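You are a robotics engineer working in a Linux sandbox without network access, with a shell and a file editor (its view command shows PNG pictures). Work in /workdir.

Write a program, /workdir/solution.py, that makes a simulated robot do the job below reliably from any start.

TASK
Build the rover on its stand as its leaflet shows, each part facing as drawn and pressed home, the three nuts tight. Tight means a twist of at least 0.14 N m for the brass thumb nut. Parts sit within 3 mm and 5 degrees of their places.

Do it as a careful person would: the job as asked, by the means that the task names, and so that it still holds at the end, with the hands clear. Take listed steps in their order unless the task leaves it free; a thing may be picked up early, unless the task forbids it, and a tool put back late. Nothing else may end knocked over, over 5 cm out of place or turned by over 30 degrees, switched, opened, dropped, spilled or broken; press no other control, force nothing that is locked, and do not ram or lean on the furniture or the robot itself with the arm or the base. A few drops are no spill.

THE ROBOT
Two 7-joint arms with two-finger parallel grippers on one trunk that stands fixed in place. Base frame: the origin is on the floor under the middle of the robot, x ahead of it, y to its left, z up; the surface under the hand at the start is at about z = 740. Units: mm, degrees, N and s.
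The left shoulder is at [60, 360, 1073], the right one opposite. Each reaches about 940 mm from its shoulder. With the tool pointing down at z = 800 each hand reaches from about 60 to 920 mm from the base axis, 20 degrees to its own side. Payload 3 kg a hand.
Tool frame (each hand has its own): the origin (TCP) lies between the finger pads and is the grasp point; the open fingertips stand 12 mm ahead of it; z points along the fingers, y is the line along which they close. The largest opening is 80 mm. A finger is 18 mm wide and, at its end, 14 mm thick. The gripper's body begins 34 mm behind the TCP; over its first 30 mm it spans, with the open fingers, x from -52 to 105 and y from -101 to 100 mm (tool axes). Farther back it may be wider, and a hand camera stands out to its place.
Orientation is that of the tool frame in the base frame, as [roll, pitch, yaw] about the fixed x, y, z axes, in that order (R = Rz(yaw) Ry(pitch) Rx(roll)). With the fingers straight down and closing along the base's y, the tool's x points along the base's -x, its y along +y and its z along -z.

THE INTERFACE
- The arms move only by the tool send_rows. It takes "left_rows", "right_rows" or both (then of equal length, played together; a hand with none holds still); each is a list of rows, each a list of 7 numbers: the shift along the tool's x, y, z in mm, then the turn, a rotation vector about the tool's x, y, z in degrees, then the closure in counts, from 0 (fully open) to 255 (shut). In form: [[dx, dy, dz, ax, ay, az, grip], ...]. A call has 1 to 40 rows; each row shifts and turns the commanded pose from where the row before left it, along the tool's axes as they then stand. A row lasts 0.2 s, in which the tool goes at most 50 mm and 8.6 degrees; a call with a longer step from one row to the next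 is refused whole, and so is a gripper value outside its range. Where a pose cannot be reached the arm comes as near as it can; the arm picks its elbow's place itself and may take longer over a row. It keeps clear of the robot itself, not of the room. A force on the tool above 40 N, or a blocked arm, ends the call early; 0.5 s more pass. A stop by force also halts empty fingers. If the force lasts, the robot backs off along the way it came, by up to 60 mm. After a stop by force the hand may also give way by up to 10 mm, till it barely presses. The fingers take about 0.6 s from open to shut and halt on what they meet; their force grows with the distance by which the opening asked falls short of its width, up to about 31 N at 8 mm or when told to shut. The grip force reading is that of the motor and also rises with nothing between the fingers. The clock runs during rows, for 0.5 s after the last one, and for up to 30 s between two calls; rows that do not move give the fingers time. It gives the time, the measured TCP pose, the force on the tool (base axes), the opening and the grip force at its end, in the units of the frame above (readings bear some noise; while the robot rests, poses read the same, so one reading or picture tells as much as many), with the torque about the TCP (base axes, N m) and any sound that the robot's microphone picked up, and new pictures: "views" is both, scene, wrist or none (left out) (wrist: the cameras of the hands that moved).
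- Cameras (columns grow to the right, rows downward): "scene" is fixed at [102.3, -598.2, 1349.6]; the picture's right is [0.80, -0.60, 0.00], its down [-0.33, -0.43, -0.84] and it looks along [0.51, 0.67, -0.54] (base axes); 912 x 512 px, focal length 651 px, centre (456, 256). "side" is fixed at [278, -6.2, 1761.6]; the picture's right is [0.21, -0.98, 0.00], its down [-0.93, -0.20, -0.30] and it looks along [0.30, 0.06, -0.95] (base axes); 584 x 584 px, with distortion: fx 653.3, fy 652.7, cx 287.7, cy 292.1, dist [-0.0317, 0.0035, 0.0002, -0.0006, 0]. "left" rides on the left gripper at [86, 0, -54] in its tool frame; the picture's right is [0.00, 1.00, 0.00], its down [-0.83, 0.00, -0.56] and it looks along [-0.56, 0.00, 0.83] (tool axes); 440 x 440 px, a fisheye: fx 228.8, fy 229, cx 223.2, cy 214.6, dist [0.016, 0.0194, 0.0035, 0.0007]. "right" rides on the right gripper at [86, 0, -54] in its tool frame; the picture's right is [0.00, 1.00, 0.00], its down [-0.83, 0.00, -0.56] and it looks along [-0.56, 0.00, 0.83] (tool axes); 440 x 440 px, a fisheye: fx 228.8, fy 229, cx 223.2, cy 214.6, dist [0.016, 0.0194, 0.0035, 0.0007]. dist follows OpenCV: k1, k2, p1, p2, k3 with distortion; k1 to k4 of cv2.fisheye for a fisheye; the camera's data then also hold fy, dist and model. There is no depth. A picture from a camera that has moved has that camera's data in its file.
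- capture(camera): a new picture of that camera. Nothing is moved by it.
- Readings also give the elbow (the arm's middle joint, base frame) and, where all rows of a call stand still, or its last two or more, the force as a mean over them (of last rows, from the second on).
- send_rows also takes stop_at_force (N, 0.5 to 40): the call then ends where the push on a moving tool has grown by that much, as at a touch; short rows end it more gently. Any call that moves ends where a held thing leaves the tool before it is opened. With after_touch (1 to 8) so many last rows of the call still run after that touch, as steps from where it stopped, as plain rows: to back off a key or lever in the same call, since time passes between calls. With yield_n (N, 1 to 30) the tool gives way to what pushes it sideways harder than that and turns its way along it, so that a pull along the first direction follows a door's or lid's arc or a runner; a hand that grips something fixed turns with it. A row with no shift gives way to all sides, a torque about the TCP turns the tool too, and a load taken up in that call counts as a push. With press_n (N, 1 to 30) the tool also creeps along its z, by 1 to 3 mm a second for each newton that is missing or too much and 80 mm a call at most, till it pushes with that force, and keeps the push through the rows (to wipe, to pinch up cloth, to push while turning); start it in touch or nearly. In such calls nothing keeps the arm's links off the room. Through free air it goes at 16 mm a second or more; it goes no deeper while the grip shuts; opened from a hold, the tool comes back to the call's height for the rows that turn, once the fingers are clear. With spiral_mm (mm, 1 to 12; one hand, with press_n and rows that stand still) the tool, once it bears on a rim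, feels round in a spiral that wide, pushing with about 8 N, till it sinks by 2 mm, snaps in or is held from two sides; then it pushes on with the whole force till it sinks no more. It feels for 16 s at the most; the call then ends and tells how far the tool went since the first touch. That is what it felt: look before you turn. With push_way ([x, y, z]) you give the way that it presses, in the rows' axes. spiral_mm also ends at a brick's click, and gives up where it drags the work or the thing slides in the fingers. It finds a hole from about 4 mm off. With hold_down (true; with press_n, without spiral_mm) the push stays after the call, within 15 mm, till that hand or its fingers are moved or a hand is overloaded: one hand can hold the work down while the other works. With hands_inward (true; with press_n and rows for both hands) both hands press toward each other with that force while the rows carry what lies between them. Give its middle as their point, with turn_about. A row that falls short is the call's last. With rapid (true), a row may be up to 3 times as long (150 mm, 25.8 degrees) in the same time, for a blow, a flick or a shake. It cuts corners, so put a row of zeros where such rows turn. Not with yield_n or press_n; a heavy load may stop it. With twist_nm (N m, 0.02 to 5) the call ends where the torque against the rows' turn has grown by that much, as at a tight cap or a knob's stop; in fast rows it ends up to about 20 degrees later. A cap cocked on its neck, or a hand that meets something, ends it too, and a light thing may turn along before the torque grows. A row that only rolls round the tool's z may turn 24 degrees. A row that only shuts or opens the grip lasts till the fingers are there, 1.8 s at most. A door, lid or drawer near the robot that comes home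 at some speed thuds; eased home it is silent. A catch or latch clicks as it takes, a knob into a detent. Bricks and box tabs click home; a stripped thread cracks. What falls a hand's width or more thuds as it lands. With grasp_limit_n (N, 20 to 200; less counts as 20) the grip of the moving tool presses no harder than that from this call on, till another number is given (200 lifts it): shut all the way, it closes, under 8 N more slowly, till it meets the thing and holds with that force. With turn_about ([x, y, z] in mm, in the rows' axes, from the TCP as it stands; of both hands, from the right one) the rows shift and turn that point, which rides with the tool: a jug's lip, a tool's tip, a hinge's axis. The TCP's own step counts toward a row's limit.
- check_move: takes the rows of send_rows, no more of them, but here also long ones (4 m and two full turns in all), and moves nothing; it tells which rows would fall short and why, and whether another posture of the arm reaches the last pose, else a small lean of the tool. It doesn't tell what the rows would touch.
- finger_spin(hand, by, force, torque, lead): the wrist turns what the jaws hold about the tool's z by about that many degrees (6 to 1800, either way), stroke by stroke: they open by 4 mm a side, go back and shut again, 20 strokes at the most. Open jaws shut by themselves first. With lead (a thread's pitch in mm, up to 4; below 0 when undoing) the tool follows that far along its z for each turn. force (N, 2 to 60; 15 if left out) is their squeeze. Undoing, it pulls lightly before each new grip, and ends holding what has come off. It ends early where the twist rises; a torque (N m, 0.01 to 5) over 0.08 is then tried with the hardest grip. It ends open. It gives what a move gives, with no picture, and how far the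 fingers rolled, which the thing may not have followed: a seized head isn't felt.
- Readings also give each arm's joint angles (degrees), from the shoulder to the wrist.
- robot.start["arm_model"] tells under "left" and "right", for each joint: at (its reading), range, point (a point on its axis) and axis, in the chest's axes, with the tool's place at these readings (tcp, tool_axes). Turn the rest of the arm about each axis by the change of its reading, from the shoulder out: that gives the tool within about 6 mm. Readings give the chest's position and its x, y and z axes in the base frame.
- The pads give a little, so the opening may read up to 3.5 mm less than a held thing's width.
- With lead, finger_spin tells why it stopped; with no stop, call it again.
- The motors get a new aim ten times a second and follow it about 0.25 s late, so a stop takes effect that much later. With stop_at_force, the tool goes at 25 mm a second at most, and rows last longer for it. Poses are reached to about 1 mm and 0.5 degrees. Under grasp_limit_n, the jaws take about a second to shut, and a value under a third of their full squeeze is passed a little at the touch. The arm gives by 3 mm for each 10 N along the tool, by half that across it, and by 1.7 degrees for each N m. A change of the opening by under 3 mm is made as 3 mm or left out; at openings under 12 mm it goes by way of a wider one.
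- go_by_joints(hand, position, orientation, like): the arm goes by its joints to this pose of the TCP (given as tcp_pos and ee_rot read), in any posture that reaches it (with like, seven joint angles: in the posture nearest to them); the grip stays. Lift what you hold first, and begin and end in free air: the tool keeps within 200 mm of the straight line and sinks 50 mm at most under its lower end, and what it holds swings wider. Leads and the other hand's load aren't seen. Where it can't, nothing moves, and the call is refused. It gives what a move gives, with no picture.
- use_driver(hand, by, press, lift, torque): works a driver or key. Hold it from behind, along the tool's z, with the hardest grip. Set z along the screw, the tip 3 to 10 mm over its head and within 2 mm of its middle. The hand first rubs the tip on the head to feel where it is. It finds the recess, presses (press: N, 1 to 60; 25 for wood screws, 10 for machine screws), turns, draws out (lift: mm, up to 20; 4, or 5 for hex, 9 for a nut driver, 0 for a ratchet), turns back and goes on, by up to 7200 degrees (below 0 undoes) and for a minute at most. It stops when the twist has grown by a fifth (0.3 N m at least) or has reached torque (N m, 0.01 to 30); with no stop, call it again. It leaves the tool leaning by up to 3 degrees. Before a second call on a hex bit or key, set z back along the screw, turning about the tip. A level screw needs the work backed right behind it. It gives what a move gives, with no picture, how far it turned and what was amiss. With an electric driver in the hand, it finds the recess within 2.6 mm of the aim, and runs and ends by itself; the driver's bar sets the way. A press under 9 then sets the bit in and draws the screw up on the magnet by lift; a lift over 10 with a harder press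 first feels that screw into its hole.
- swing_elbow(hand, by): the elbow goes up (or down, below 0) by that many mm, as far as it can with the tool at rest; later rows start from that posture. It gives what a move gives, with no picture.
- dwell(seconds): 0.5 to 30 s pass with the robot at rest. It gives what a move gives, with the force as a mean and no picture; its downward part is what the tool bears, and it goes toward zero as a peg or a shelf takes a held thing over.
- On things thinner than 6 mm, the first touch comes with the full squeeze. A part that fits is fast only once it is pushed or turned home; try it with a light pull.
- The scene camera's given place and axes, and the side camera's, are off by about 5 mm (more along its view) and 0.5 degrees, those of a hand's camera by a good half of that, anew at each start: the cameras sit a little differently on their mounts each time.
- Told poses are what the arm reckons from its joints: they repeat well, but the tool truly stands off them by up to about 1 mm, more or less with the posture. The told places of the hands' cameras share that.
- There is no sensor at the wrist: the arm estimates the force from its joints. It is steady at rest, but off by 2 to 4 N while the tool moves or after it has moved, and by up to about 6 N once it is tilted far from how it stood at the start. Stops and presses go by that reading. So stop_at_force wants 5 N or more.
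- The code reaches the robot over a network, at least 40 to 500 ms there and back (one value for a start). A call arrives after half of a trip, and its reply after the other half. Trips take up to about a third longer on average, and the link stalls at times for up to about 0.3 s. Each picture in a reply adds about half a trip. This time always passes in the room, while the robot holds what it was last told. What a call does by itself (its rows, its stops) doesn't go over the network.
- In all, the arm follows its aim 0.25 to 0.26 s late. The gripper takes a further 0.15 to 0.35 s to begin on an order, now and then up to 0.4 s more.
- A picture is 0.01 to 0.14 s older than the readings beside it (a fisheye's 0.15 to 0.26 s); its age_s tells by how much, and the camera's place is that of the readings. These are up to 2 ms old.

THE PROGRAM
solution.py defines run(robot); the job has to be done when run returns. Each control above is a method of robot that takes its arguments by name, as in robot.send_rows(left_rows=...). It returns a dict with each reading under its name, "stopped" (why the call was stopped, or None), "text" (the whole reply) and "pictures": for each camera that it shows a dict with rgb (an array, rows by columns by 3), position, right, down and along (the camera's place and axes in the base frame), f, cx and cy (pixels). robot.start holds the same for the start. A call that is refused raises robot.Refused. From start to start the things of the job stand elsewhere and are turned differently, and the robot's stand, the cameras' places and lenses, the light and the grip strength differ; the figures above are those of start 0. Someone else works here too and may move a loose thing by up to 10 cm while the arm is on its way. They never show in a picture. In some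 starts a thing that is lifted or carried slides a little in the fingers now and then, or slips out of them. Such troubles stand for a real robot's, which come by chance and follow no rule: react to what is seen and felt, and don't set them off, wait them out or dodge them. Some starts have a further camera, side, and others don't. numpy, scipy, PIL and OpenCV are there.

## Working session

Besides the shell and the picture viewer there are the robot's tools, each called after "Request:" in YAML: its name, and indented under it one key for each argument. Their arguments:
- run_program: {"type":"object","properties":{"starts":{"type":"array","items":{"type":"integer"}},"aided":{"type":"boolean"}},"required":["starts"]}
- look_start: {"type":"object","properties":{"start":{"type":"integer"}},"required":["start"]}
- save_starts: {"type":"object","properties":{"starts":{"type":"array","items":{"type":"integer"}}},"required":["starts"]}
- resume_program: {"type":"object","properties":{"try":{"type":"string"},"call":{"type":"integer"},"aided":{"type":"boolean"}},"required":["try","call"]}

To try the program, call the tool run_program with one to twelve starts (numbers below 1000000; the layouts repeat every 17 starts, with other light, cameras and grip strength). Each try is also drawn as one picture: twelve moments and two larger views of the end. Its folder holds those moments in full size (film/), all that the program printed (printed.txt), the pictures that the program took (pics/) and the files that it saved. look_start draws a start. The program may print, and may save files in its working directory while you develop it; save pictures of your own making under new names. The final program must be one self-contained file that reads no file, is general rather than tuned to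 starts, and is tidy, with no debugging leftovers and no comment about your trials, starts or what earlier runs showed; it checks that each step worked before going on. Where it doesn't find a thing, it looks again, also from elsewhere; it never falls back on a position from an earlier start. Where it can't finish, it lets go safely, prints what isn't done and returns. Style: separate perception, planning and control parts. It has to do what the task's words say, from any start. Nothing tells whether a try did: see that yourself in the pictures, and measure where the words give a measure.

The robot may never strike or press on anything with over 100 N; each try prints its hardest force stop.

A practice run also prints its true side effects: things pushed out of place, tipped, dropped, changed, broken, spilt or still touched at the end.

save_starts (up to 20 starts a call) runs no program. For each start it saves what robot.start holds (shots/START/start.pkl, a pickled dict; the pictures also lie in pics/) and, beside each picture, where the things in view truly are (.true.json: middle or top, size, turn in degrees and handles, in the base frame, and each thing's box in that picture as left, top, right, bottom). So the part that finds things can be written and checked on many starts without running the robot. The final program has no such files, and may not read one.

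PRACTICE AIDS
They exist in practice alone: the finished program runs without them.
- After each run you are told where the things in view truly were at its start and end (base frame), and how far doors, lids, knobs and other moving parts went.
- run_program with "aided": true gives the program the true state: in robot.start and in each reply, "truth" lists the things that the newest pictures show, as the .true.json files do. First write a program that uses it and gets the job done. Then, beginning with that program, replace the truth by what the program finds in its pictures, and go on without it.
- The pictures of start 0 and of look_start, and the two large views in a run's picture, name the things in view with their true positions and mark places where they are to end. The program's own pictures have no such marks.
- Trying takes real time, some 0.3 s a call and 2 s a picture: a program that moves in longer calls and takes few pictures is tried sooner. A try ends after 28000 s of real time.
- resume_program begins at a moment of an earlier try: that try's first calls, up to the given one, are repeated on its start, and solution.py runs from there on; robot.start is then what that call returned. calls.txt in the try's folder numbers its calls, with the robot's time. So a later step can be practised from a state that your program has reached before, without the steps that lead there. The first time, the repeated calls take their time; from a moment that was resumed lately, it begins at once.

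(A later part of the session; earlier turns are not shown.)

Request:
run_program:
  starts: [0,4,7]

```text
start 0: the program ran to its end; ended at 394 s after 281 calls; force stops 0; side effects: none; picture: runs/010_start0/film.png
truly, at the start (base frame, mm): controller deck middle [739.0, 272.0, 750.0], turned -91.0 degrees; spacer sleeve middle [620.0, -192.0, 754.0], turned -126.0 degrees; spacer sleeve middle [525.0, 17.0, 754.0], turned -173.0 degrees; spacer sleeve middle [548.0, 172.0, 754.0], turned 18.0 degrees; yellow gear motor middle [613.0, 308.0, 751.0], turned 98.0 degrees; rover wheel middle [606.0, 195.0, 771.0], turned 0.0 degrees; battery middle [539.0, 302.0, 747.0], turned -74.0 degrees; blue gear motor middle [493.0, -108.0, 751.0], turned -42.0 degrees; rover wheel middle [606.0, -135.0, 771.0], turned -180.0 degrees; battery middle [475.0, 159.0, 747.0], turned -117.0 degrees; brass thumb nut middle [751.0, -111.0, 748.0], turned -59.0 degrees; brass thumb nut middle [491.0, -251.0, 748.0], turned 114.0 degrees; brass thumb nut middle [685.0, -128.0, 748.0], turned -168.0 degrees; driver module middle [757.0, -258.0, 750.0], turned -96.0 degrees; radio module middle [574.0, -77.0, 760.0], turned 115.0 degrees; range sensor middle [518.0, 91.0, 754.0], turned -136.0 degrees
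truly, at the end (base frame, mm): controller deck middle [739.0, 272.0, 750.0], turned -91.0 degrees; spacer sleeve middle [620.0, -192.0, 754.0], turned -126.0 degrees; spacer sleeve middle [525.0, 17.0, 754.0], turned -173.0 degrees; spacer sleeve middle [548.0, 172.0, 754.0], turned 18.0 degrees; yellow gear motor middle [724.0, 68.0, 781.0], turned -90.0 degrees; rover wheel middle [606.0, 195.0, 771.0], turned 0.0 degrees; battery middle [673.0, 30.0, 779.0], turned -90.0 degrees; blue gear motor middle [725.0, -8.0, 781.0], turned -90.0 degrees; rover wheel middle [606.0, -135.0, 771.0], turned -180.0 degrees; battery middle [641.0, 30.0, 779.0], turned -90.0 degrees; brass thumb nut middle [751.0, -111.0, 748.0], turned -59.0 degrees; brass thumb nut middle [491.0, -251.0, 748.0], turned 114.0 degrees; brass thumb nut middle [685.0, -128.0, 748.0], turned -168.0 degrees; driver module middle [757.0, -258.0, 750.0], turned -96.0 degrees; radio module middle [574.0, -77.0, 760.0], turned 115.0 degrees; range sensor middle [518.0, 91.0, 754.0], turned -136.0 degrees
setback [135] yellow motor the part slipped out of the fingers
setback [170] yellow motor the part slipped out of the fingers
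setback [243] rear sleeve something is in the way of the hand
setback [247] rear sleeve the part has moved
setback [251] rear sleeve the part has moved
setback [259] rear sleeve something is in the way of the hand
setback [263] rear sleeve the part has moved
setback [267] rear sleeve the part has moved
setback [270] rear sleeve the part has moved
setback [274] rear sleeve the part has moved
setback [278] rear sleeve the part has moved
Not done: rear sleeve

start 4: the program ran to its end; ended at 1301 s after 808 calls; force stops 1, the hardest at 40 N; side effects: none; picture: runs/010_start4/film.png
truly, at the start (base frame, mm): controller deck middle [746.0, 104.0, 750.0], turned -93.0 degrees; spacer sleeve middle [559.0, -194.0, 754.0], turned 42.0 degrees; spacer sleeve middle [758.0, 4.0, 754.0], turned -19.0 degrees; spacer sleeve middle [600.0, -226.0, 754.0], turned 104.0 degrees; yellow gear motor middle [621.0, 145.0, 751.0], turned -86.0 degrees; rover wheel middle [606.0, 45.0, 771.0], turned 0.0 degrees; battery middle [534.0, 177.0, 747.0], turned -106.0 degrees; blue gear motor middle [764.0, -274.0, 751.0], turned -132.0 degrees; rover wheel middle [606.0, -285.0, 771.0], turned -180.0 degrees; battery middle [472.0, 27.0, 747.0], turned -118.0 degrees; brass thumb nut middle [661.0, -231.0, 748.0], turned -120.0 degrees; brass thumb nut middle [563.0, -367.0, 748.0], turned 174.0 degrees; brass thumb nut middle [540.0, -68.0, 748.0], turned 34.0 degrees; driver module middle [771.0, -377.0, 750.0], turned -169.0 degrees; radio module middle [493.0, -311.0, 760.0], turned -162.0 degrees; range sensor middle [536.0, -232.0, 754.0], turned 11.0 degrees
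truly, at the end (base frame, mm): controller deck middle [696.0, -120.0, 808.0], turned -90.0 degrees; spacer sleeve middle [656.0, -79.0, 784.0], turned 41.0 degrees; spacer sleeve middle [657.0, -161.0, 784.0], turned 43.0 degrees; spacer sleeve middle [738.0, -119.0, 784.0], turned 117.0 degrees; yellow gear motor middle [724.0, -82.0, 781.0], turned -90.0 degrees; rover wheel middle [744.0, -57.0, 781.0], turned 180.0 degrees; battery middle [640.0, -120.0, 779.0], turned -90.0 degrees; blue gear motor middle [724.0, -158.0, 781.0], turned -90.0 degrees; rover wheel middle [744.0, -183.0, 781.0], turned 0.0 degrees; battery middle [672.0, -120.0, 779.0], turned -90.0 degrees; brass thumb nut middle [656.0, -161.0, 809.0], turned -107.0 degrees; brass thumb nut middle [656.0, -79.0, 809.0], turned -145.0 degrees; brass thumb nut middle [738.0, -120.0, 809.0], turned 16.0 degrees; driver module middle [708.0, -87.0, 812.0], turned -90.0 degrees; radio module middle [708.0, -152.0, 821.0], turned -90.0 degrees; range sensor middle [651.0, -120.0, 816.0], turned -90.0 degrees
setback [56] front battery the part isn't between the fingers
setback [60] front battery the part isn't where it was
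setback [267] right sleeve the part has moved
setback [275] right sleeve the part has moved

start 7: the program ran to its end; ended at 727 s after 421 calls; force stops 3, the hardest at 42 N; side effects: none; picture: runs/010_start7/film.png
truly, at the start (base frame, mm): controller deck middle [799.0, 138.0, 750.0], turned 176.0 degrees; spacer sleeve middle [573.0, -308.0, 754.0], turned -154.0 degrees; spacer sleeve middle [661.0, 245.0, 754.0], turned 59.0 degrees; spacer sleeve middle [818.0, -250.0, 754.0], turned 103.0 degrees; yellow gear motor middle [595.0, 236.0, 751.0], turned 102.0 degrees; rover wheel middle [656.0, 95.0, 771.0], turned 0.0 degrees; battery middle [594.0, 103.0, 747.0], turned -106.0 degrees; blue gear motor middle [548.0, -222.0, 751.0], turned -89.0 degrees; rover wheel middle [656.0, -235.0, 771.0], turned -180.0 degrees; battery middle [527.0, 54.0, 747.0], turned -116.0 degrees; brass thumb nut middle [639.0, -367.0, 748.0], turned 134.0 degrees; brass thumb nut middle [855.0, -216.0, 748.0], turned -12.0 degrees; brass thumb nut middle [743.0, -241.0, 748.0], turned 11.0 degrees; driver module middle [860.0, -157.0, 750.0], turned 156.0 degrees; radio module middle [906.0, -328.0, 760.0], turned -83.0 degrees; range sensor middle [620.0, -181.0, 754.0], turned 16.0 degrees
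truly, at the end (base frame, mm): controller deck middle [799.0, 138.0, 750.0], turned 176.0 degrees; spacer sleeve middle [573.0, -308.0, 754.0], turned -154.0 degrees; spacer sleeve middle [661.0, 245.0, 754.0], turned 59.0 degrees; spacer sleeve middle [818.0, -250.0, 754.0], turned 103.0 degrees; yellow gear motor middle [595.0, 236.0, 751.0], turned 102.0 degrees; rover wheel middle [656.0, 95.0, 771.0], turned 0.0 degrees; battery middle [661.0, -70.0, 784.0], turned -89.0 degrees; blue gear motor middle [548.0, -222.0, 751.0], turned -89.0 degrees; rover wheel middle [656.0, -235.0, 771.0], turned -180.0 degrees; battery middle [693.0, -70.0, 783.0], turned -90.0 degrees; brass thumb nut middle [639.0, -367.0, 748.0], turned 134.0 degrees; brass thumb nut middle [855.0, -216.0, 748.0], turned -12.0 degrees; brass thumb nut middle [743.0, -241.0, 748.0], turned 11.0 degrees; driver module middle [544.0, -71.0, 750.0], turned 15.0 degrees; radio module middle [906.0, -328.0, 760.0], turned -83.0 degrees; range sensor middle [620.0, -181.0, 754.0], turned 16.0 degrees
setback [69] front battery the part isn't where it was
setback [181] bumper the part doesn't go in
setback [204] bumper the part sits badly in the fingers
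setback [252] bumper the part doesn't go in
setback [300] bumper the part doesn't go in
setback [324] bumper the part sits badly in the fingers
setback [356] bumper the part has slid too far in the fingers
setback [368] bumper the part has moved
setback [407] bumper the part doesn't go in
setback [418] bumper the part has moved
Not done: bumper
```

View /workdir/runs/010_start4/film.png

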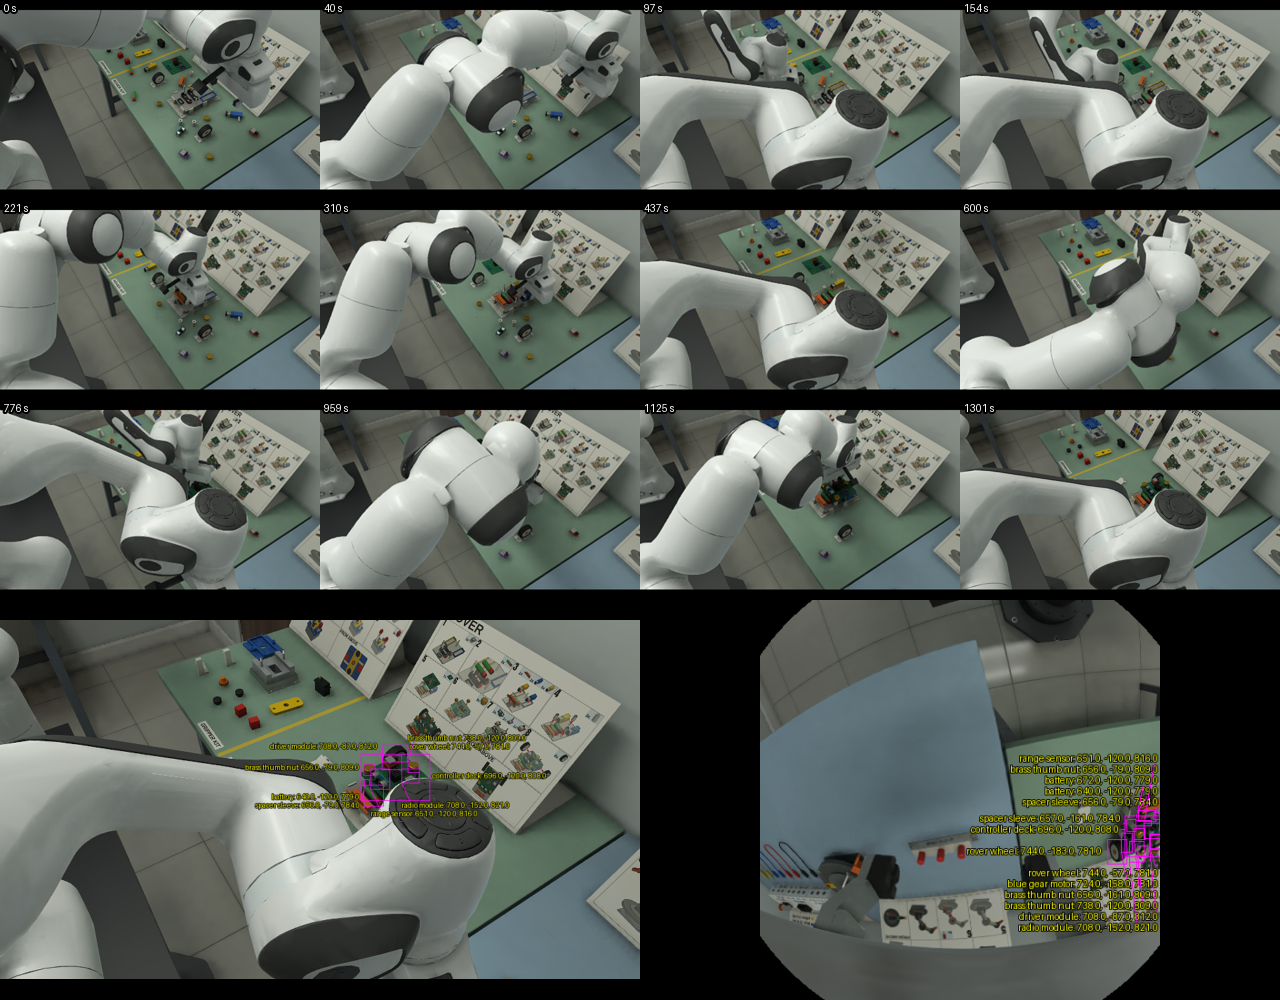

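```bash
cd /workdir && ls runs/010_start4 && cat runs/010_start4/printed.txt | head -30; grep -v '\]    \.' runs/010_start4/log.txt | grep -v '  pic ' | cut -c1-210
```

```text
calls.txt
film
film.png
log.txt
pics
printed.txt
solution.py
views.pkl
setback [56] front battery the part isn't between the fingers
setback [60] front battery the part isn't where it was
setback [267] right sleeve the part has moved
setback [275] right sleeve the part has moved
[4 t=5] chassis [(np.float64(0.46), array([939.2, 238. , 770. ])), (np.float64(0.42), array([933.5, 344.2, 770. ])), (0.0, array([ 831.6, -223.8,  770. ]))]
[7 t=9] chassis [(np.float64(0.85), array([ 678. , -120.3,  770. ])), (np.float64(0.5), array([915.5, 324.9, 770. ])), (np.float64(0.45), array([939.6, 251.1, 770. ]))]
[44 t=56] chassis [ 679.5 -119.6  770.    -0.     0.     0. ] stand [ 679.1 -119.6  770.    -0.     0.     0. ] [array([ 2. ,  0.3, -2.4, -0.1, -0. ,  0.1]), array([ 1.7, -0.9,  0.7,  0.1,  0.1,  0. ])]
[44 t=56] stock deck [(0.89, [745.0, 104.0], -3)]
[44 t=56] stock bumper [(0.94, [694.0, -8.0], 130)]
[44 t=56] stock yellow motor [(0.89, [620.0, 144.0], 4), (0.48, [823.0, 188.0], 177), (0.48, [648.0, -250.0], 57)]
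[44 t=56] stock blue motor [(0.91, [763.0, -274.0], -42)]
[44 t=56] stock wheel [(0.91, [605.0, -285.0], 0), (0.91, [605.0, 45.0], -180), (0.41, [420.0, -401.0], -136)]
[44 t=56] stock battery [(0.95, [471.0, 27.0], -28), (0.95, [532.0, 177.0], -17)]
[44 t=56] stock sensor [(0.83, [535.0, -232.0], 101)]
[44 t=56] stock radio [(0.82, [492.0, -311.0], -71)]
[44 t=56] stock driver [(0.84, [771.0, -377.0], -78)]
[44 t=56] stock nut [(0.98, [661.0, -230.0], -7), (0.97, [539.0, -68.0], 0), (0.97, [563.0, -367.0], -8), (0.64, [726.0, 190.0], -8), (0.61, [829.0, 190.0], -18)]
[44 t=56] stock sleeve [(0.82, [599.0, -226.0], -5), (0.81, [757.0, 4.0], 1), (0.74, [558.0, -194.0], 0), (0.65, [448.0, 140.0], 0), (0.64, [424.0, -365.0], 14)]
[44 t=56] ===== front battery
[47 t=84] take battery [471.1  26.9 740. ] left cost 2.3 tilt 0 skew 0 width 14.0 pick 1.1 open 30 place 0.2 [476.  29.   2. -81.] [669.  52.   0. -50.]
[52 t=93] confirm battery 0.91 [ 0.3  0.  -0.5]
[55 t=97] confirm battery 0.00 [ 0.3 -0.2 -0.2]
[56 t=99] SETBACK the part isn't between the fingers
[56 t=99] take battery [471.3  26.8 740. ] left cost 2.3 tilt 0 skew 0 width 14.0 pick 1.1 open 30 place 0.2 [476.  29.   2. -81.] [669.  52.   0. -50.]
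[60 t=102] confirm battery 0.00 [-6.6  6.7 -0.7]
[60 t=102] SETBACK the part isn't where it was
[60 t=102] take battery [532.4 176.6 740. ] left cost 3.3 tilt 0 skew 0 width 14.0 pick 2.2 open 30 place 0.2 [454.  26.   1. -86.] [669.  52.   0. -50.]
[64 t=107] confirm battery 0.91 [ 0.6  0.3 -0.2]
[67 t=111] confirm battery 0.80 [0.  0.1 0.3]
[70 t=113] in hand battery 0.79 [ 0.1 -0.7 -0.1  0.1 -0.6 -0. ]
[76 t=120]   rover [ 0.1 -0.4  0.1 -0.   0.1 -0. ]
[76 t=120] in hand battery 0.82 [-0.1  0.3  0.   0.1  0.7  0.4]
[76 t=120]   slide [-0.1  0.3  0.   0.1  0.7  0.4] score 0.82 0.79 width 12.20 12.20
[80 t=126]   felt front battery 4.26
[81 t=128]   pressed front battery -1.24 True
[85 t=133] seat front battery 0.95 [ 0.3  1.  -0.1  2.6  0.8 -0.4] rover [ 0.3 -0.1  0.  -0.   0.   0.1]
[85 t=133] DONE front battery True True
[85 t=133] ===== rear battery
[92 t=141] stock battery [(0.97, [466.0, -62.0], -135)]
[92 t=141] take battery [466.5 -62.3 740. ] left cost 2.7 tilt -6 skew 0 width 14.0 pick 1.4 open 30 place 1.2 [ 531.   35.    0. -179.] [682.  50.   6. -56.]
[96 t=148] confirm battery 0.89 [-0.3 -0.2  0. ]
[99 t=152] confirm battery 0.67 [ 0.1 -0.   0.1]
[102 t=155] in hand battery 0.67 [-0.   0.9  0.3  0.  -0.4 -0.1]
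[108 t=164]   rover [ 0.  -0.1  0.  -0.1 -0.   0. ]
[108 t=164] in hand battery 0.82 [ 0.6 -1.3  0.2 -0.1  0.   0.1]
[108 t=164]   slide [ 0.6 -1.3  0.2 -0.1  0.   0.1] score 0.82 0.67 width 12.60 12.60
[113 t=170]   felt rear battery 4.65
[114 t=175]   spiral rear battery -0.46 lateral [-0.5  0.4 -0.5]
[115 t=178]   pressed rear battery -0.76 True
[119 t=182] seat rear battery 0.95 [ 0.2  0.3 -0.1  1.1  1.4 -0.8] rover [-0.4  0.2 -0.  -0.1  0.   0.1]
[119 t=182] DONE rear battery True True
[119 t=182] ===== bumper
[123 t=192] take bumper [694.1  -8.3 740. ] right cost 0.3 tilt 6 skew 0 width 55.6 pick 0.1 open 72 place 0.1 [642.  43.   9. -94.] [540.  39.   4.  20.]
[128 t=202] confirm bumper 0.92 [ 0.6 -0.  -0. ]
[131 t=207] confirm bumper 0.90 [ 1.  -0.5 -0.1]
[134 t=210] in hand bumper 0.90 [0.2 0.2 0.1 0.4 1.9 1.4]
[140 t=219]   rover [ 0.6  1.3  0.2  0.  -0.  -0.1]
[140 t=219] in hand bumper 0.95 [ 0.2  1.9  1.4 -0.5 -1.8 -1. ]
[140 t=219]   slide [ 0.4  1.8  1.4 -0.5 -1.8 -1. ] score 0.95 0.90 width 55.10 55.10
[145 t=225]   felt bumper 4.39
[146 t=231]   spiral bumper -0.33 lateral [ 3.8  1.4 -0.3]
[147 t=234]   pressed bumper -1.82 True
[151 t=239] seat bumper 0.98 [ 0.8  0.2  0.6  0.5 -1.9 -0.2] rover [ 0.2 -0.1  0.1  0.   0.1 -0.2]
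[151 t=239] DONE bumper True True
[151 t=239] ===== yellow motor
[151 t=239] take yellow motor [619.9 144.  740. ] right cost 5.5 tilt 0 skew 0 width 19.0 pick 4.3 open 69 place 1.2 [686.  53.   0.  39.] [639.  46.   0.  23.]
[155 t=244] confirm yellow motor 0.91 [0.9 1.2 0.4]
[158 t=249] confirm yellow motor 0.89 [-0.1 -0.2 -0.3]
[161 t=252] in hand yellow motor 0.90 [-0.1  0.8  0.3  0.2 -0.1 -0.2]
[167 t=258]   rover [-0.  -0.3  0.1 -0.2  0.1 -0.1]
[167 t=258] in hand yellow motor 0.90 [-0.2  0.5  0.1  0.3  0.  -0.3]
[167 t=258]   slide [-0.2  0.5  0.1  0.3  0.  -0.3] score 0.90 0.90 width 18.40 18.40
[172 t=265]   felt yellow motor 4.98
[173 t=273]   spiral yellow motor 0.09 lateral [-1.6 -1.1  0.1]
[174 t=276]   pressed yellow motor -0.01 True
[178 t=281] seat yellow motor 0.88 [-0.5  0.5 -0.5  1.2  0.7  0.4] rover [-0.1 -0.5  0.  -0.1  0.1  0.2]
[178 t=281] DONE yellow motor True True
[178 t=281] ===== blue motor
[178 t=281] take blue motor [ 762.7 -273.8  740. ] right cost 2.3 tilt 0 skew 0 width 19.0 pick 1.1 open 35 place 1.2 [630.  42.   0.  49.] [613.  42.   0.  17.]
[182 t=285] confirm blue motor 0.92 [0.3 0.4 0.3]
[185 t=290] confirm blue motor 0.88 [-0.9  0.1 -0.1]
[188 t=293] in hand blue motor 0.90 [-0.  -0.2 -0.1 -0.  -0.   0.1]
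[194 t=299]   rover [0.1 0.4 0.1 0.1 0.3 0.2]
[194 t=299] in hand blue motor 0.86 [-0.4  0.6 -0.2  0.2  0.1  0. ]
[194 t=299]   slide [-0.5  0.6 -0.2  0.2  0.1  0. ] score 0.86 0.90 width 18.40 18.40
[199 t=306]   felt blue motor 5.79
[200 t=310]   spiral blue motor 0.31 lateral [-2.8 -0.4  0.3]
[201 t=313]   pressed blue motor -0.09 True
[205 t=318] seat blue motor 0.90 [-0.4 -0.4 -0.4 -1.2 -0.6 -0.1] rover [-0.   0.4  0.   0.   0.2  0.1]
[205 t=318] DONE blue motor True True
[205 t=318] ===== rear sleeve
[205 t=318] take sleeve [ 599.4 -225.5  740. ] right cost 0.3 tilt 6 skew 0 width 14.2 pick 0.0 open 30 place 0.1 [494.  31.   8. -34.] [653.  54.   5. -37.]
[209 t=323] confirm sleeve 0.83 [-0.1  0.1 -1.7]
[212 t=327] confirm sleeve 0.86 [0.2 0.1 0.1]
[215 t=330] in hand sleeve 0.82 [-0.1  1.   0.4  0.2  0.8  0.4]
[221 t=336]   rover [-0.4  0.3  0.1  0.1  0.3  0. ]
[221 t=336] in hand sleeve 0.83 [-0.2  0.3 -0.5 -0.3 -3.7  0.7]
[221 t=336]   slide [ 0.3  0.3 -0.5 -0.3 -3.7  0.7] score 0.83 0.82 width 13.30 13.30
[221 t=336]   replanned hold 0.13 0.13
[226 t=344]   felt rear sleeve 8.42
[227 t=352]   spiral rear sleeve 0.31 lateral [-0.3 -2.3  0.3]
[231 t=355] seat rear sleeve 0.77 [ 0.1 -0.7 -0.8  0.5  0.7 -0.7] rover [-0.9 -0.9 -0.1  0.1  0.3 -0.2]
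[231 t=355] DONE rear sleeve True False
[231 t=355] ===== left sleeve
[235 t=364] take sleeve [ 558.3 -193.7  740. ] left cost 0.2 tilt 0 skew 0 width 14.2 pick 0.0 open 30 place 0.2 [665.  49.   0. -42.] [655.  50.   0. -54.]
[240 t=373] confirm sleeve 0.86 [0.1 0.5 0.9]
[243 t=377] confirm sleeve 0.84 [ 0.2 -0.   3. ]
[246 t=380] in hand sleeve 0.78 [-0.1 -0.1 -0.3  0.  -2.5 -0.5]
[252 t=388]   rover [-0.2 -0.6  0.1 -0.1  0.2 -0.1]
[252 t=388] in hand sleeve 0.74 [ 0.3 -0.4  0.5  0.  -0.   0.1]
[252 t=388]   slide [ 0.3 -0.4  0.5  0.  -0.   0.1] score 0.74 0.78 width 13.30 13.30
[255 t=394]   felt left sleeve -0.20
[259 t=398] seat left sleeve 0.90 [ 0.2 -0.2  0.1 -1.1 -0.9  2. ] rover [ 0.2 -0.4  0.1 -0.1  0.2  0. ]
[259 t=398] DONE left sleeve True False
[259 t=398] ===== right sleeve
[262 t=406] take sleeve [756.9   3.9 740. ] right cost 0.3 tilt -6 skew 0 width 14.2 pick 0.0 open 30 place 0.2 [685.  47.   1.  -4.] [538.  32.  11. -81.]
[262 t=406] route faults 1 back 170 rise 190
[267 t=416] confirm sleeve 0.83 [ 0.9  0.5 -9.7]
[267 t=416] SETBACK the part has moved
[270 t=425] take sleeve [757.8   4.4 740. ] left cost 1.0 tilt -6 skew 0 width 14.2 pick 0.2 open 30 place 0.2 [689.  50.   6.  53.] [688.  51.   3.  29.]
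[270 t=425] route faults 1 back 170 rise 190
[275 t=434] confirm sleeve 0.83 [-0.8 -0.6 -7.5]
[275 t=434] SETBACK the part has moved
[278 t=442] take sleeve [756.9   3.9 740. ] right cost 0.3 tilt -6 skew 0 width 14.2 pick 0.0 open 30 place 0.2 [685.  47.   0.  -2.] [538.  32.  11. -81.]
[278 t=442] route faults 1 back 170 rise 190
[283 t=451] confirm sleeve 0.85 [ 0.4  0.7 -4.1]
[286 t=456] confirm sleeve 0.79 [ 0.9  0.4 -0.5]
[289 t=458] in hand sleeve 0.86 [-0.1  0.7  0.1  0.2 -1.4  0. ]
[295 t=465]   rover [0.5 0.8 0.2 0.  0.2 0.1]
[295 t=465] in hand sleeve 0.71 [-0.2  0.2 -0.8  0.2 -0.3 -0.3]
[295 t=465]   slide [-0.2  0.2 -0.8  0.2 -0.3 -0.3] score 0.71 0.86 width 12.60 12.60
[300 t=474]   felt right sleeve -0.39
[304 t=478] seat right sleeve 0.92 [ 1.2 -1.1 -0.1 -1.7 -2.9  0.2] rover [-0.2  0.7  0.2  0.   0.2 -0.2]
[304 t=478] DONE right sleeve True False
[304 t=478] ===== deck
[307 t=486] take deck [744.9 104.4 740. ] left cost 1.1 tilt -6 skew 0 width 20.0 pick 0.1 open 36 place 0.2 [629.  36.   3.  20.] [689.  54.   5.  40.]
[312 t=494] confirm deck 0.90 [ 0.3  0.4 -0. ]
[315 t=499] confirm deck 0.85 [ 0.3 -0.2  0. ]
[318 t=502] in hand deck 0.87 [ 0.1  0.2 -0.3  0.2  0.1  0.1]
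[324 t=509]   rover [-0.3 -0.7 -0.  -0.   0.2 -0.2]
[324 t=509] in hand deck 0.89 [ 0.1 -0.1 -0.1  0.   0.  -0. ]
[324 t=509]   slide [ 0.1 -0.1 -0.1  0.   0.  -0. ] score 0.89 0.87 width 19.40 19.40
[327 t=513]   felt deck 0.01
[331 t=517] seat deck 0.92 [ 0.1  0.6  0.2 -0.1 -0.1  0.1] rover [-0.   0.1 -0.  -0.   0.1  0. ]
[331 t=517] DONE deck True False
[331 t=517] ===== rear nut
[334 t=527] take nut [539.3 -67.8 740. ] right cost 0.3 tilt 0 skew 0 width 21.6 pick 0.2 open 38 place 0.1 [485.  23.   0.  17.] [632.  48.   0. -25.]
[339 t=535] confirm nut 0.98 [0.5 0.4 5.3]
[342 t=539] confirm nut 0.99 [0.3 0.2 1.5]
[345 t=542] in hand nut 0.99 [-0.2  1.1  0.3  0.2 -2.4  0.4]
[351 t=549]   rover [ 0.8  1.3  0.2 -0.   0.   0.3]
[351 t=549] in hand nut 0.92 [-0.3  0.1 -0.5 -0.   1.3 -0.5]
[351 t=549]   slide [-0.5  0.1 -0.5 -0.   1.3 -0.5] score 0.92 0.99 width 20.40 20.40
[356 t=556]   felt rear nut 6.69
[359 t=561] stroke 1.60 right 0 10 240
[361 t=562] seat rear nut 0.90 [ 0.4  0.3  5.5 -0.6 -0.9 -0.5] rover [ 0.1 -1.6  0.1 -0.1 -0.2  0.5]
[439 t=694]   twists [-0.02, 0.04, 0.01, -0.11, 0.01, -0.01, -0.04, 0.0, 0.15, 0.35, 0.25]
[442 t=696] seat rear nut 0.90 [ 0.5  0.2 -0.2 -0.8 -0.2  0.6] rover [-0.8 -0.2  0.  -0.2 -0.2 -0.6]
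[442 t=696] DONE rear nut True False
[442 t=696] ===== left nut
[442 t=696] take nut [ 562.8 -366.7  740. ] right cost 0.3 tilt 6 skew 0 width 21.6 pick 0.0 open 38 place 0.1 [447.  26.   5. -18.] [587.  46.   6. -44.]
[446 t=702] confirm nut 0.98 [-0.   0.3 -1.3]
[449 t=706] confirm nut 0.99 [ 0.2 -0.  -1.1]
[452 t=708] in hand nut 0.99 [-0.1  0.6  0.6 -0.1 -5.2  0.3]
[458 t=715]   rover [ 0.4  1.2  0.1  0.1 -0.3 -0.1]
[458 t=715] in hand nut 0.91 [-0.6  0.6 -0.9 -0.2  5.1  0.2]
[458 t=715]   slide [-1.2  0.6 -0.9 -0.2  5.1  0.2] score 0.91 0.99 width 20.40 20.40
[458 t=715]   replanned hold 0.20 0.15
[461 t=718]   rover [-0.   0.2  0.   0.1 -0.3 -0. ]
[461 t=718] in hand nut 0.89 [-0.3  0.1 -0.4 -0.   1.6  0. ]
[461 t=718]   slide [-0.5  0.1 -0.4 -0.   1.6  0. ] score 0.89 0.99 width 20.40 20.40
[466 t=725]   felt left nut 7.90
[467 t=731]   spiral left nut 7.59 lateral [-0.2 -1.6  7.6]
[470 t=737] stroke 1.48 left 0 220 250
[472 t=738] seat left nut 0.95 [ 1.   1.   4.2 -0.1  0.5 -0.7] rover [ 0.1 -0.8 -0.   0.  -0.2  0.7]
[546 t=863]   twists [-0.02, -0.01, -0.02, 0.07, -0.02, -0.01, -0.02, -0.07, 0.12, 0.27]
[549 t=866] seat left nut 0.93 [ 0.3  0.4  0.2 -0.   0.4  0.7] rover [-1.3 -1.3  0.1 -0.1 -0.1 -0.7]
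[549 t=866] DONE left nut True False
[549 t=866] ===== right nut
[553 t=879] take nut [ 660.9 -230.3  740. ] right cost 0.8 tilt -12 skew 0 width 21.6 pick 0.1 open 38 place 0.3 [530.  27.  26. -94.] [ 563.   46.   15. -129.]
[558 t=888] confirm nut 0.98 [ 0.1 -0.1 -3.4]
[561 t=892] confirm nut 0.93 [-0.2  1.  13. ]
[564 t=894] in hand nut 0.94 [-0.2  1.1  0.2  0.6 -0.8 -0.5]
[569 t=900]   rover [ 0.5  1.5  0.4  0.2 -0.  -0.1]
[569 t=900] in hand nut 0.95 [-0.  -0.4 -1.2 -0.5  4.8  0.7]
[569 t=900]   slide [-0.6 -0.5 -1.2 -0.5  4.8  0.7] score 0.95 0.94 width 20.40 20.40
[569 t=900]   replanned hold 0.29 0.28
[574 t=906]   felt right nut 8.03
[575 t=911]   spiral right nut 7.93 lateral [1.5 0.4 7.9]
[578 t=917] stroke 1.56 right 0 10 250
[580 t=918] seat right nut 0.99 [-0.  -0.4  6.4  0.6 -0.8 -0.2] rover [ 1.4  0.5  0.3  0.  -0.1  0.2]
[642 t=1026]   twists [-0.02, -0.02, -0.02, 0.04, 0.05, -0.01, 0.03, 0.02, 0.21, 0.14]
[645 t=1029] seat right nut 0.94 [ 0.1  0.4  0.3  0.3 -0.1  0.5] rover [-0.2 -1.1  0.  -0.1 -0.1 -0.5]
[645 t=1029] DONE right nut True False
[645 t=1029] ===== sensor
[649 t=1038] take sensor [ 534.9 -232.   740. ] left cost 0.3 tilt 0 skew 0 width 13.4 pick 0.1 open 29 place 0.2 [678.  52.   0.  63.] [674.  56.   0. -52.]
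[654 t=1047] confirm sensor 0.88 [ 0.5 -0.8 -0.1]
[657 t=1051] confirm sensor 0.83 [-0.1 -0.6 -0.2]
[660 t=1054] in hand sensor 0.81 [ 0.   0.7  0.2  0.2  1.8 -0.3]
[666 t=1062]   rover [-0.1 -0.9  0.1 -0.1 -0.1  0. ]
[666 t=1062] in hand sensor 0.62 [-0.  -0.8 -1.1  0.3  0.5  0. ]
[666 t=1062]   slide [-0.1 -0.8 -1.1  0.3  0.5  0. ] score 0.62 0.81 width 12.90 12.90
[671 t=1068]   felt sensor 7.27
[672 t=1071]   spiral sensor 1.58 lateral [-1.2  0.1  1.6]
[673 t=1074]   pressed sensor 1.48 True
[677 t=1079] seat sensor 0.83 [-2.1 -3.8  1.6 -7.6  4.3 -0.5] rover [-0.2 -0.2  0.  -0.1 -0.   0.2]
[677 t=1079] DONE sensor True True
[677 t=1079] ===== driver module
[680 t=1087] take driver [ 770.6 -377.5  740. ] right cost 0.2 tilt 0 skew 0 width 33.7 pick 0.0 open 50 place 0.2 [632.  42.   0. -13.] [617.  45.   0. -67.]
[685 t=1095] confirm driver 0.84 [-0.7  1.   0. ]
[688 t=1099] confirm driver 0.85 [-0.1  1.  -0.4]
[691 t=1102] in hand driver 0.85 [-0.1  1.2 -0.  -0.   2.1  0.3]
[697 t=1110]   rover [ 0.   1.5  0.3  0.2 -0.   0. ]
[697 t=1110] in hand driver 0.82 [ 0.  -0.4 -1.  -0.2 -1.7 -0. ]
[697 t=1110]   slide [ 0.3 -0.5 -1.  -0.2 -1.7 -0. ] score 0.82 0.85 width 33.00 33.00
[702 t=1116]   felt driver module 5.20
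[703 t=1125]   spiral driver module 1.81 lateral [-0.1 -0.1  1.8]
[704 t=1128]   pressed driver module 0.60 True
[708 t=1132] seat driver module 0.84 [ 0.1  0.3  0.5 -0.5 -1.3 -1.2] rover [ 0.2  0.2  0.1  0.  -0.1  0.2]
[708 t=1132] DONE driver module True True
[708 t=1132] ===== radio module
[708 t=1132] take radio [ 492.3 -311.3  740. ] right cost 0.9 tilt 18 skew 0 width 33.7 pick 0.0 open 50 place 0.2 [427.  36.   6.  -6.] [620.  55.  21. -55.]
[712 t=1138] confirm radio 0.92 [-0.4  0.7 -0.4]
[715 t=1142] confirm radio 0.86 [-0.1  0.9 -0.1]
[718 t=1145] in hand radio 0.85 [-0.2  0.9  0.   0.   1.1  0.1]
[724 t=1152]   rover [-0.3  0.3  0.1  0.   0.  -0. ]
[724 t=1152] in hand radio 0.80 [-0.1 -0.1 -1.2  0.3 -2.9  0.1]
[724 t=1152]   slide [ 0.3 -0.  -1.2  0.3 -2.9  0.1] score 0.80 0.85 width 33.00 33.00
[729 t=1158]   felt radio module 6.25
[730 t=1166]   spiral radio module 5.16 lateral [0.7 0.6 5.2]
[733 t=1169]   rover [-0.7  0.6  0.1  0.   0.   0.4]
[733 t=1169] in hand radio 0.78 [ 0.2  0.1 -0.   0.1  1.9  0.4]
[733 t=1169]   slide [-0.1  0.1 -0.   0.1  1.9  0.4] score 0.78 0.85 width 33.00 33.00
[738 t=1175]   felt radio module 7.74
[739 t=1189]   spiral radio module 1.24 lateral [ 0.9 -1.3  1.2]
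[740 t=1192]   pressed radio module 1.14 True
[744 t=1196] seat radio module 0.91 [ 0.7  1.7  0.2  4.9 -2.1 -1.1] rover [ 0.5 -0.3 -0.1  0.  -0.  -0.3]
[744 t=1196] DONE radio module True True
[744 t=1196] ===== left wheel
[747 t=1204] take wheel [604.5  45.2 771. ] left cost 1.5 tilt -18 skew 0 width 55.6 pick 0.2 open 72 place 0.2 [545.  34.  35. -90.] [688.  48.  21. -75.]
[752 t=1214] confirm wheel 0.89 [-0.8  1.   0. ]
[755 t=1219] confirm wheel 0.88 [-0.3  0.2  0.3]
[758 t=1222] in hand wheel 0.87 [ 0.  -0.3  0.   0.5 -1.  -0.4]
[764 t=1229]   rover [ 0.6 -1.   0.8 -0.1  0.1  1.4]
[764 t=1229] in hand wheel 0.90 [-0.2  0.  -0.4 -0.3 -0.9  0.6]
[764 t=1229]   slide [-0.1  0.  -0.4 -0.3 -0.9  0.6] score 0.90 0.87 width 54.70 54.70
[769 t=1235]   felt left wheel -0.91
[770 t=1238]   pressed left wheel -2.99 True
[774 t=1243] seat left wheel 0.92 [-0.3 -1.  -0.1  1.8 -5.  -1.2] rover [-0.6 -0.8  0.5  0.  -0.1 -1.2]
[774 t=1243] DONE left wheel True True
[774 t=1243] ===== right wheel
[777 t=1253] take wheel [ 605.2 -284.7  771. ] right cost 2.0 tilt -6 skew 0 width 55.6 pick 0.2 open 72 place 1.2 [490.  33.  12. -94.] [618.  42.   9. -83.]
[782 t=1262] confirm wheel 0.88 [0.3 1.4 0.6]
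[785 t=1266] confirm wheel 0.87 [-0.  1. -1.]
[788 t=1270] in hand wheel 0.88 [-0.2  1.  -0.6  0.3 -1.1  0.6]
[794 t=1276]   rover [-0.1  1.   0.7 -0.   0.  -0.6]
[794 t=1276] in hand wheel 0.93 [-0.   0.2 -0.4  1.  -0.2 -0.8]
[794 t=1276]   slide [ 0.   0.3 -0.4  1.  -0.2 -0.8] score 0.93 0.88 width 55.10 55.10
[799 t=1283]   felt right wheel 8.32
[800 t=1286]   spiral right wheel -1.22 lateral [ 2.3  1.2 -0.9]
[801 t=1288]   pressed right wheel -2.77 True
[805 t=1293] seat right wheel 0.95 [ 0.2 -1.1 -0.1  1.8  3.3  0.2] rover [-0.3  0.9  0.4 -0.   0.1  0.6]
[805 t=1293] DONE right wheel True True
```

```bash
cd /workdir && grep -v '\]    \.' runs/010_start0/log.txt | grep -v '  pic ' | cut -c1-190 | sed -n 3,200p; grep -n 'force\|stop' runs/010_start4/log.txt | grep -v "stop_at_force': 7} .*\] *$" | grep -i 'above\|40' | cut -c1-330 | head
```

```text
[41 t=50] stock deck [(0.86, [740.0, 271.0], -1)]
[41 t=50] stock bumper [(0.94, [712.0, 152.0], 145)]
[41 t=50] stock yellow motor [(0.89, [613.0, 307.0], -172), (0.46, [667.0, -130.0], 3), (0.45, [492.0, -253.0], 77)]
[41 t=50] stock blue motor [(0.9, [494.0, -108.0], 47)]
[41 t=50] stock wheel [(0.91, [606.0, -135.0], 0), (0.89, [606.0, 195.0], -180)]
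[41 t=50] stock battery [(0.94, [476.0, 159.0], -27), (0.93, [540.0, 302.0], 16)]
[41 t=50] stock sensor [(0.91, [518.0, 91.0], -46)]
[41 t=50] stock radio [(0.85, [575.0, -77.0], -155)]
[41 t=50] stock driver [(0.85, [758.0, -259.0], -5)]
[41 t=50] stock nut [(0.98, [686.0, -128.0], -3), (0.97, [751.0, -111.0], 3), (0.96, [491.0, -251.0], -7), (0.64, [781.0, 338.0], -11), (0.6, [480.0, 340.0], 1)]
[41 t=50] stock sleeve [(0.82, [620.0, -192.0], -7), (0.81, [549.0, 172.0], 10), (0.71, [526.0, 17.0], 5), (0.66, [450.0, 221.0], -1), (0.66, [423.0, -39.0], 16)]
[41 t=50] ===== front battery
[41 t=50] take battery [475.8 159.3 740. ] right cost 2.2 tilt 0 skew 0 width 14.0 pick 1.0 open 30 place 0.2 [587.  36.   0. -12.] [616.  43.   0. -56.]
[45 t=78] confirm battery 0.95 [ 0.  -0.4  0.4]
[48 t=82] confirm battery 0.87 [-0.2  0.6 -0.3]
[51 t=85] in hand battery 0.91 [ 0.1 -0.6 -0.2  0.1 -0.5 -0.2]
[57 t=90]   rover [0.2 0.4 0.1 0.  0.1 0.1]
[57 t=90] in hand battery 0.94 [ 0.2 -0.2  0.1  0.1  0.2  0.5]
[57 t=90]   slide [ 0.2 -0.2  0.1  0.1  0.2  0.5] score 0.94 0.91 width 12.60 12.60
[60 t=94]   felt front battery 4.50
[61 t=98]   spiral front battery -0.39 lateral [-0.7  0.4 -0.4]
[62 t=101]   pressed front battery -2.49 True
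[66 t=106] seat front battery 0.96 [-0.6 -0.1  1.7  0.4 -9.1  1.3] rover [-3.4  1.5  0.   0.1  0.5 -0.9]
[66 t=106] DONE front battery True True
[66 t=106] ===== rear battery
[69 t=114] take battery [540.3 301.6 740. ] left cost 2.7 tilt 12 skew 0 width 14.0 pick 1.2 open 30 place 1.2 [434.  25.  26. -43.] [632.  52.  13. -52.]
[74 t=121] confirm battery 0.93 [-0.1  0.9 -0.1]
[77 t=125] confirm battery 0.85 [0.3 0.4 0.1]
[80 t=128] in hand battery 0.85 [-0.   0.8  0.   0.  -0.3  0.3]
[86 t=135]   rover [-1.9 -2.4  0.3  0.   0.4  0.7]
[86 t=135] in hand battery 0.92 [ 0.1  0.1  0.3 -0.2  0.9 -0.5]
[86 t=135]   slide [-0.   0.   0.3 -0.2  0.9 -0.5] score 0.92 0.85 width 12.90 12.90
[86 t=135]   replanned hold 1.15 1.15
[90 t=141]   felt rear battery 8.11
[91 t=145]   spiral rear battery 3.25 lateral [2.1 0.7 3.3]
[92 t=148]   pressed rear battery 2.95 True
[96 t=152] seat rear battery 0.94 [ 0.7  0.5  0.7  3.1  2.5 -1.1] rover [ 1.5 -0.9  0.2  0.   0.4  0.6]
[96 t=152] DONE rear battery True True
[96 t=152] ===== bumper
[96 t=152] take bumper [712.2 152.1 740. ] left cost 4.0 tilt 6 skew 0 width 55.6 pick 3.7 open 80 place 0.2 [628.  48.   2. -16.] [ 543.   27.    7. -142.]
[100 t=158] confirm bumper 0.94 [0.1 0.1 0. ]
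[103 t=162] confirm bumper 0.97 [0.  0.2 0. ]
[106 t=164] in hand bumper 0.96 [-0.   0.6  0.1 -0.1 -1.7 -0.4]
[112 t=174]   rover [-0.5  0.5  0.1  0.1  0.3 -0.5]
[112 t=174] in hand bumper 0.73 [ 0.1 -0.5  0.6  0.   1.1  0.1]
[112 t=174]   slide [-0.  -0.5  0.6  0.   1.1  0.1] score 0.73 0.96 width 55.20 55.20
[117 t=180]   felt bumper 7.99
[118 t=187]   spiral bumper -0.21 lateral [ 2.8  0.2 -0.2]
[119 t=190]   pressed bumper -0.21 True
[123 t=194] seat bumper 0.90 [-1.2  0.  -1.8  0.2  2.1  0.1] rover [ 3.1  0.1 -0.1  0.1  0.2 -0.1]
[123 t=194] DONE bumper True True
[123 t=194] ===== yellow motor
[123 t=194] take yellow motor [613.2 306.8 740. ] left cost 4.4 tilt 6 skew 0 width 19.0 pick 3.3 open 69 place 1.0 [494.  31.   2.  10.] [ 626.   38.    4. -153.]
[126 t=202] confirm yellow motor 0.93 [ 0.3 -1.4  0. ]
[129 t=206] confirm yellow motor 0.92 [ 0.8 -0.6 -0. ]
[132 t=209] in hand yellow motor 0.90 [-0.4  0.6 -0.4  0.3 -3.3  0.4]
[135 t=213] SETBACK the part slipped out of the fingers
[143 t=221] stock yellow motor [(0.9, [642.0, 263.0], 163), (0.65, [623.0, 413.0], -6), (0.62, [667.0, 419.0], -55)]
[143 t=221] take yellow motor [641.7 263.3 740. ] left cost 4.7 tilt 12 skew 15 width 25.0 pick 1.0 open 41 place 0.0 [554.  45.   2.   6.] [453.  33.   7. -13.]
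[147 t=228] confirm yellow motor 0.91 [ 0.5 -0.3 -0.3]
[150 t=232] confirm yellow motor 0.91 [ 0.6 -0.2  0.3]
[159 t=243] confirm yellow motor 0.91 [ 0.5 -0.3 15.1]
[159 t=243] take yellow motor [539.8 270.5 740. ] left cost 1.2 tilt 12 skew 0 width 19.0 pick 0.0 open 35 place 0.3 [452.  33.   7. -13.] [ 608.   29.   10. -148.]
[163 t=247] confirm yellow motor 0.92 [ 0.4 -0.2  0.6]
[166 t=251] confirm yellow motor 0.93 [ 1.  -0.4 -0.2]
[169 t=253] in hand yellow motor 0.92 [-0.3  0.7 -0.   0.3 -3.1  0. ]
[170 t=255] SETBACK the part slipped out of the fingers
[178 t=262] stock yellow motor [(0.92, [536.0, 271.0], 157), (0.64, [673.0, 404.0], 172), (0.61, [617.0, 416.0], -14)]
[178 t=262] take yellow motor [536.2 271.4 740. ] left cost 1.2 tilt 12 skew 0 width 19.0 pick 0.0 open 35 place 0.3 [450.  33.   5.  -8.] [ 608.   29.   10. -148.]
[182 t=267] confirm yellow motor 0.91 [ 0.3 -0.3  0. ]
[185 t=272] confirm yellow motor 0.93 [ 0.7 -0.3 -0.1]
[188 t=274] in hand yellow motor 0.92 [-0.3  0.8 -0.   0.2 -3.6  0.2]
[194 t=283]   rover [ 0.2  0.4 -0.1  0.   0.  -0. ]
[194 t=283] in hand yellow motor 0.89 [-0.  -0.4  0.6 -0.9  3.3 -0.2]
[194 t=283]   slide [-0.4 -0.6  0.6 -0.9  3.3 -0.2] score 0.89 0.92 width 18.50 18.50
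[194 t=283]   replanned hold 0.42 0.32
[199 t=289]   felt yellow motor 0.94
[200 t=291]   pressed yellow motor -0.86 True
[204 t=296] seat yellow motor 0.91 [-0.4 -0.2 -0.5  0.2  0.8  0.1] rover [ 0.6  0.5 -0.2  0.   0.  -0.6]
[204 t=296] DONE yellow motor True True
[204 t=296] ===== blue motor
[204 t=296] take blue motor [ 493.6 -108.2  740. ] left cost 2.2 tilt 0 skew 0 width 19.0 pick 1.1 open 35 place 1.1 [560.  32.   0. -86.] [ 678.   54.    0. -152.]
[208 t=300] confirm blue motor 0.92 [0.1 0.1 0.6]
[211 t=304] confirm blue motor 0.91 [ 1.6 -0.3 -0.1]
[214 t=307] in hand blue motor 0.91 [-0.1  0.5 -0.1 -0.1 -0.5 -0. ]
[220 t=313]   rover [-0.  -0.4 -0.1  0.   0.2  0. ]
[220 t=313] in hand blue motor 0.82 [-0.6 -0.3  0.1  0.6 -1.1 -0.3]
[220 t=313]   slide [-0.5 -0.2  0.1  0.6 -1.1 -0.3] score 0.82 0.91 width 18.50 18.50
[225 t=318]   felt blue motor 6.10
[226 t=326]   spiral blue motor 1.40 lateral [2.9 0.4 1.4]
[227 t=328]   pressed blue motor 0.00 True
[231 t=333] seat blue motor 0.95 [ 1.2 -0.2 -0.8 -0.9 -2.9  0.2] rover [ 0.3 -0.2 -0.1  0.   0.1  0.6]
[231 t=333] DONE blue motor True True
[231 t=333] ===== rear sleeve
[234 t=343] take sleeve [548.7 171.7 740. ] right cost 0.2 tilt -6 skew 0 width 14.2 pick 0.0 open 30 place 0.1 [624.  35.   4. -27.] [680.  49.   4. -33.]
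[239 t=351] confirm sleeve 0.81 [ 0.  -0.3 -4.4]
[243 t=357] confirm wheel 0.86 [-0.2  0.4  0.3]
[243 t=357] confirm sensor 0.90 [ 0.4 -0.2 -0.4]
[243 t=357] SETBACK something is in the way of the hand
[243 t=357] take sleeve [548.8 171.4 740. ] right cost 0.3 tilt -6 skew 0 width 14.2 pick 0.1 open 30 place 0.1 [623.  35.   2.  13.] [680.  49.   4. -33.]
[247 t=360] confirm sleeve 0.87 [ -0.2  -0.  -15.2]
[247 t=360] SETBACK the part has moved
[247 t=360] take sleeve [548.6 171.4 740. ] right cost 0.3 tilt -6 skew 0 width 14.2 pick 0.1 open 30 place 0.1 [622.  35.   2.  13.] [680.  49.   4. -33.]
[251 t=363] confirm sleeve 0.87 [ -0.   -0.  -14.2]
[251 t=363] SETBACK the part has moved
[251 t=363] take sleeve [548.6 171.3 740. ] right cost 0.3 tilt -6 skew 0 width 14.2 pick 0.0 open 30 place 0.1 [622.  34.   1.  -5.] [680.  49.   4. -33.]
[255 t=366] confirm sleeve 0.85 [-0.1  0.  -0.2]
[259 t=371] confirm wheel 0.89 [ 0.7  0.5 -0.6]
[259 t=371] confirm sensor 0.82 [0.1 0.4 0. ]
[259 t=371] SETBACK something is in the way of the hand
[259 t=371] take sleeve [548.6 171.3 740. ] right cost 0.3 tilt -6 skew 0 width 14.2 pick 0.1 open 30 place 0.1 [622.  35.   2.  13.] [680.  49.   4. -33.]
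[263 t=375] confirm sleeve 0.85 [  0.4   0.  -14.5]
[263 t=375] SETBACK the part has moved
[263 t=375] take sleeve [549.  171.2 740. ] right cost 0.3 tilt -6 skew 0 width 14.2 pick 0.1 open 30 place 0.1 [622.  35.   2.  12.] [680.  49.   4. -33.]
[267 t=378] confirm sleeve 0.84 [ -0.2   0.2 -17.2]
[267 t=378] SETBACK the part has moved
[267 t=378] take sleeve [548.9 171.5 740. ] right cost 0.3 tilt -6 skew 0 width 14.2 pick 0.1 open 30 place 0.1 [623.  35.   2.  15.] [680.  49.   4. -33.]
[270 t=380] confirm sleeve 0.85 [  0.2  -0.4 -17.1]
[270 t=380] SETBACK the part has moved
[270 t=380] take sleeve [548.6 171.1 740. ] right cost 0.3 tilt -6 skew 0 width 14.2 pick 0.1 open 30 place 0.1 [622.  35.   3.  17.] [680.  49.   4. -33.]
[274 t=382] confirm sleeve 0.83 [ -0.4   0.4 -16.9]
[274 t=382] SETBACK the part has moved
[274 t=382] take sleeve [548.9 171.6 740. ] right cost 0.3 tilt -6 skew 0 width 14.2 pick 0.1 open 30 place 0.1 [623.  35.   3.  19.] [680.  49.   4. -33.]
[278 t=385] confirm sleeve 0.81 [  0.1   0.2 -18.1]
[278 t=385] SETBACK the part has moved
95:[80 t=126]    . l n=6 {'stop_at_force': 7} [ 640.2 -120.2  794.3] yaw=90 err=6.3/0.2 w=12.2 F [-0.6  0.  -0.5] T [-0.24, -0.18, -0.01] q [ 40  58  -1  70   1  52 -51] stopped in row 6 (left hand): the force on the tool changed by as much as was asked; the commanded pose now lies on the row's line
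186:[146 t=231]    . r n=3 {'press_n': 14, 'spiral_mm': 3.5} [ 616.6 -119.2  790.6] yaw=179 err=6.4/1.1 w=55.1 F [-1.9 -0.9  2.8] T [0.5, -0.22, 0.09] q [ 43  40 -21 108  23  43   8] stopped in row 3 (right hand): it sank and bears again, or is held from two sides; the commanded pose is now the measured one
607:[459 t=717]    . r n=1 {'stop_at_force': 9} [655.4 -77.1 840.4] yaw=-105 err=0.2/0.3 w=20.4 F [-0.4 -0.3  1. ] T [0.3, -0.08, 0.09] q [ -9  48  42  96 -42  58 -24] 
634:[479 t=755]    . l n=7 {'stop_at_force': 8} [655.1 -77.8 826.2] yaw=-140 err=1.0/0.2 w=27.2 F [ 0.1 -0.6  0.6] T [-0.21, -0.15, -0.02] q [ 28  52  11  77 -11  52  82] 
808:[637 t=1018]    . r n=11  [ 656.4 -158.8  820.5] yaw=-25 err=1.2/35.4 w=27.2 F [-0.2 -0.2  1.4] T [0.18, 0.02, -0.23] q [ -10   40   30  108  -30   41 -117] stopped in row 11 (right hand): the force on the tool passed its limit at 40 N (the readings are from after the stop); the command
853:[671 t=1068]    . l n=4 {'stop_at_force': 7} [ 651.7 -119.9  832.8] yaw=89 err=8.9/0.4 w=12.9 F [-0.2  0.8  0.4] T [-0.28, -0.03, -0.13] q [ 14  63  40  67 -40  62 -35] stopped in row 3 (left hand): the force on the tool changed by as much as was asked; the commanded pose now lies on the row's line
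```

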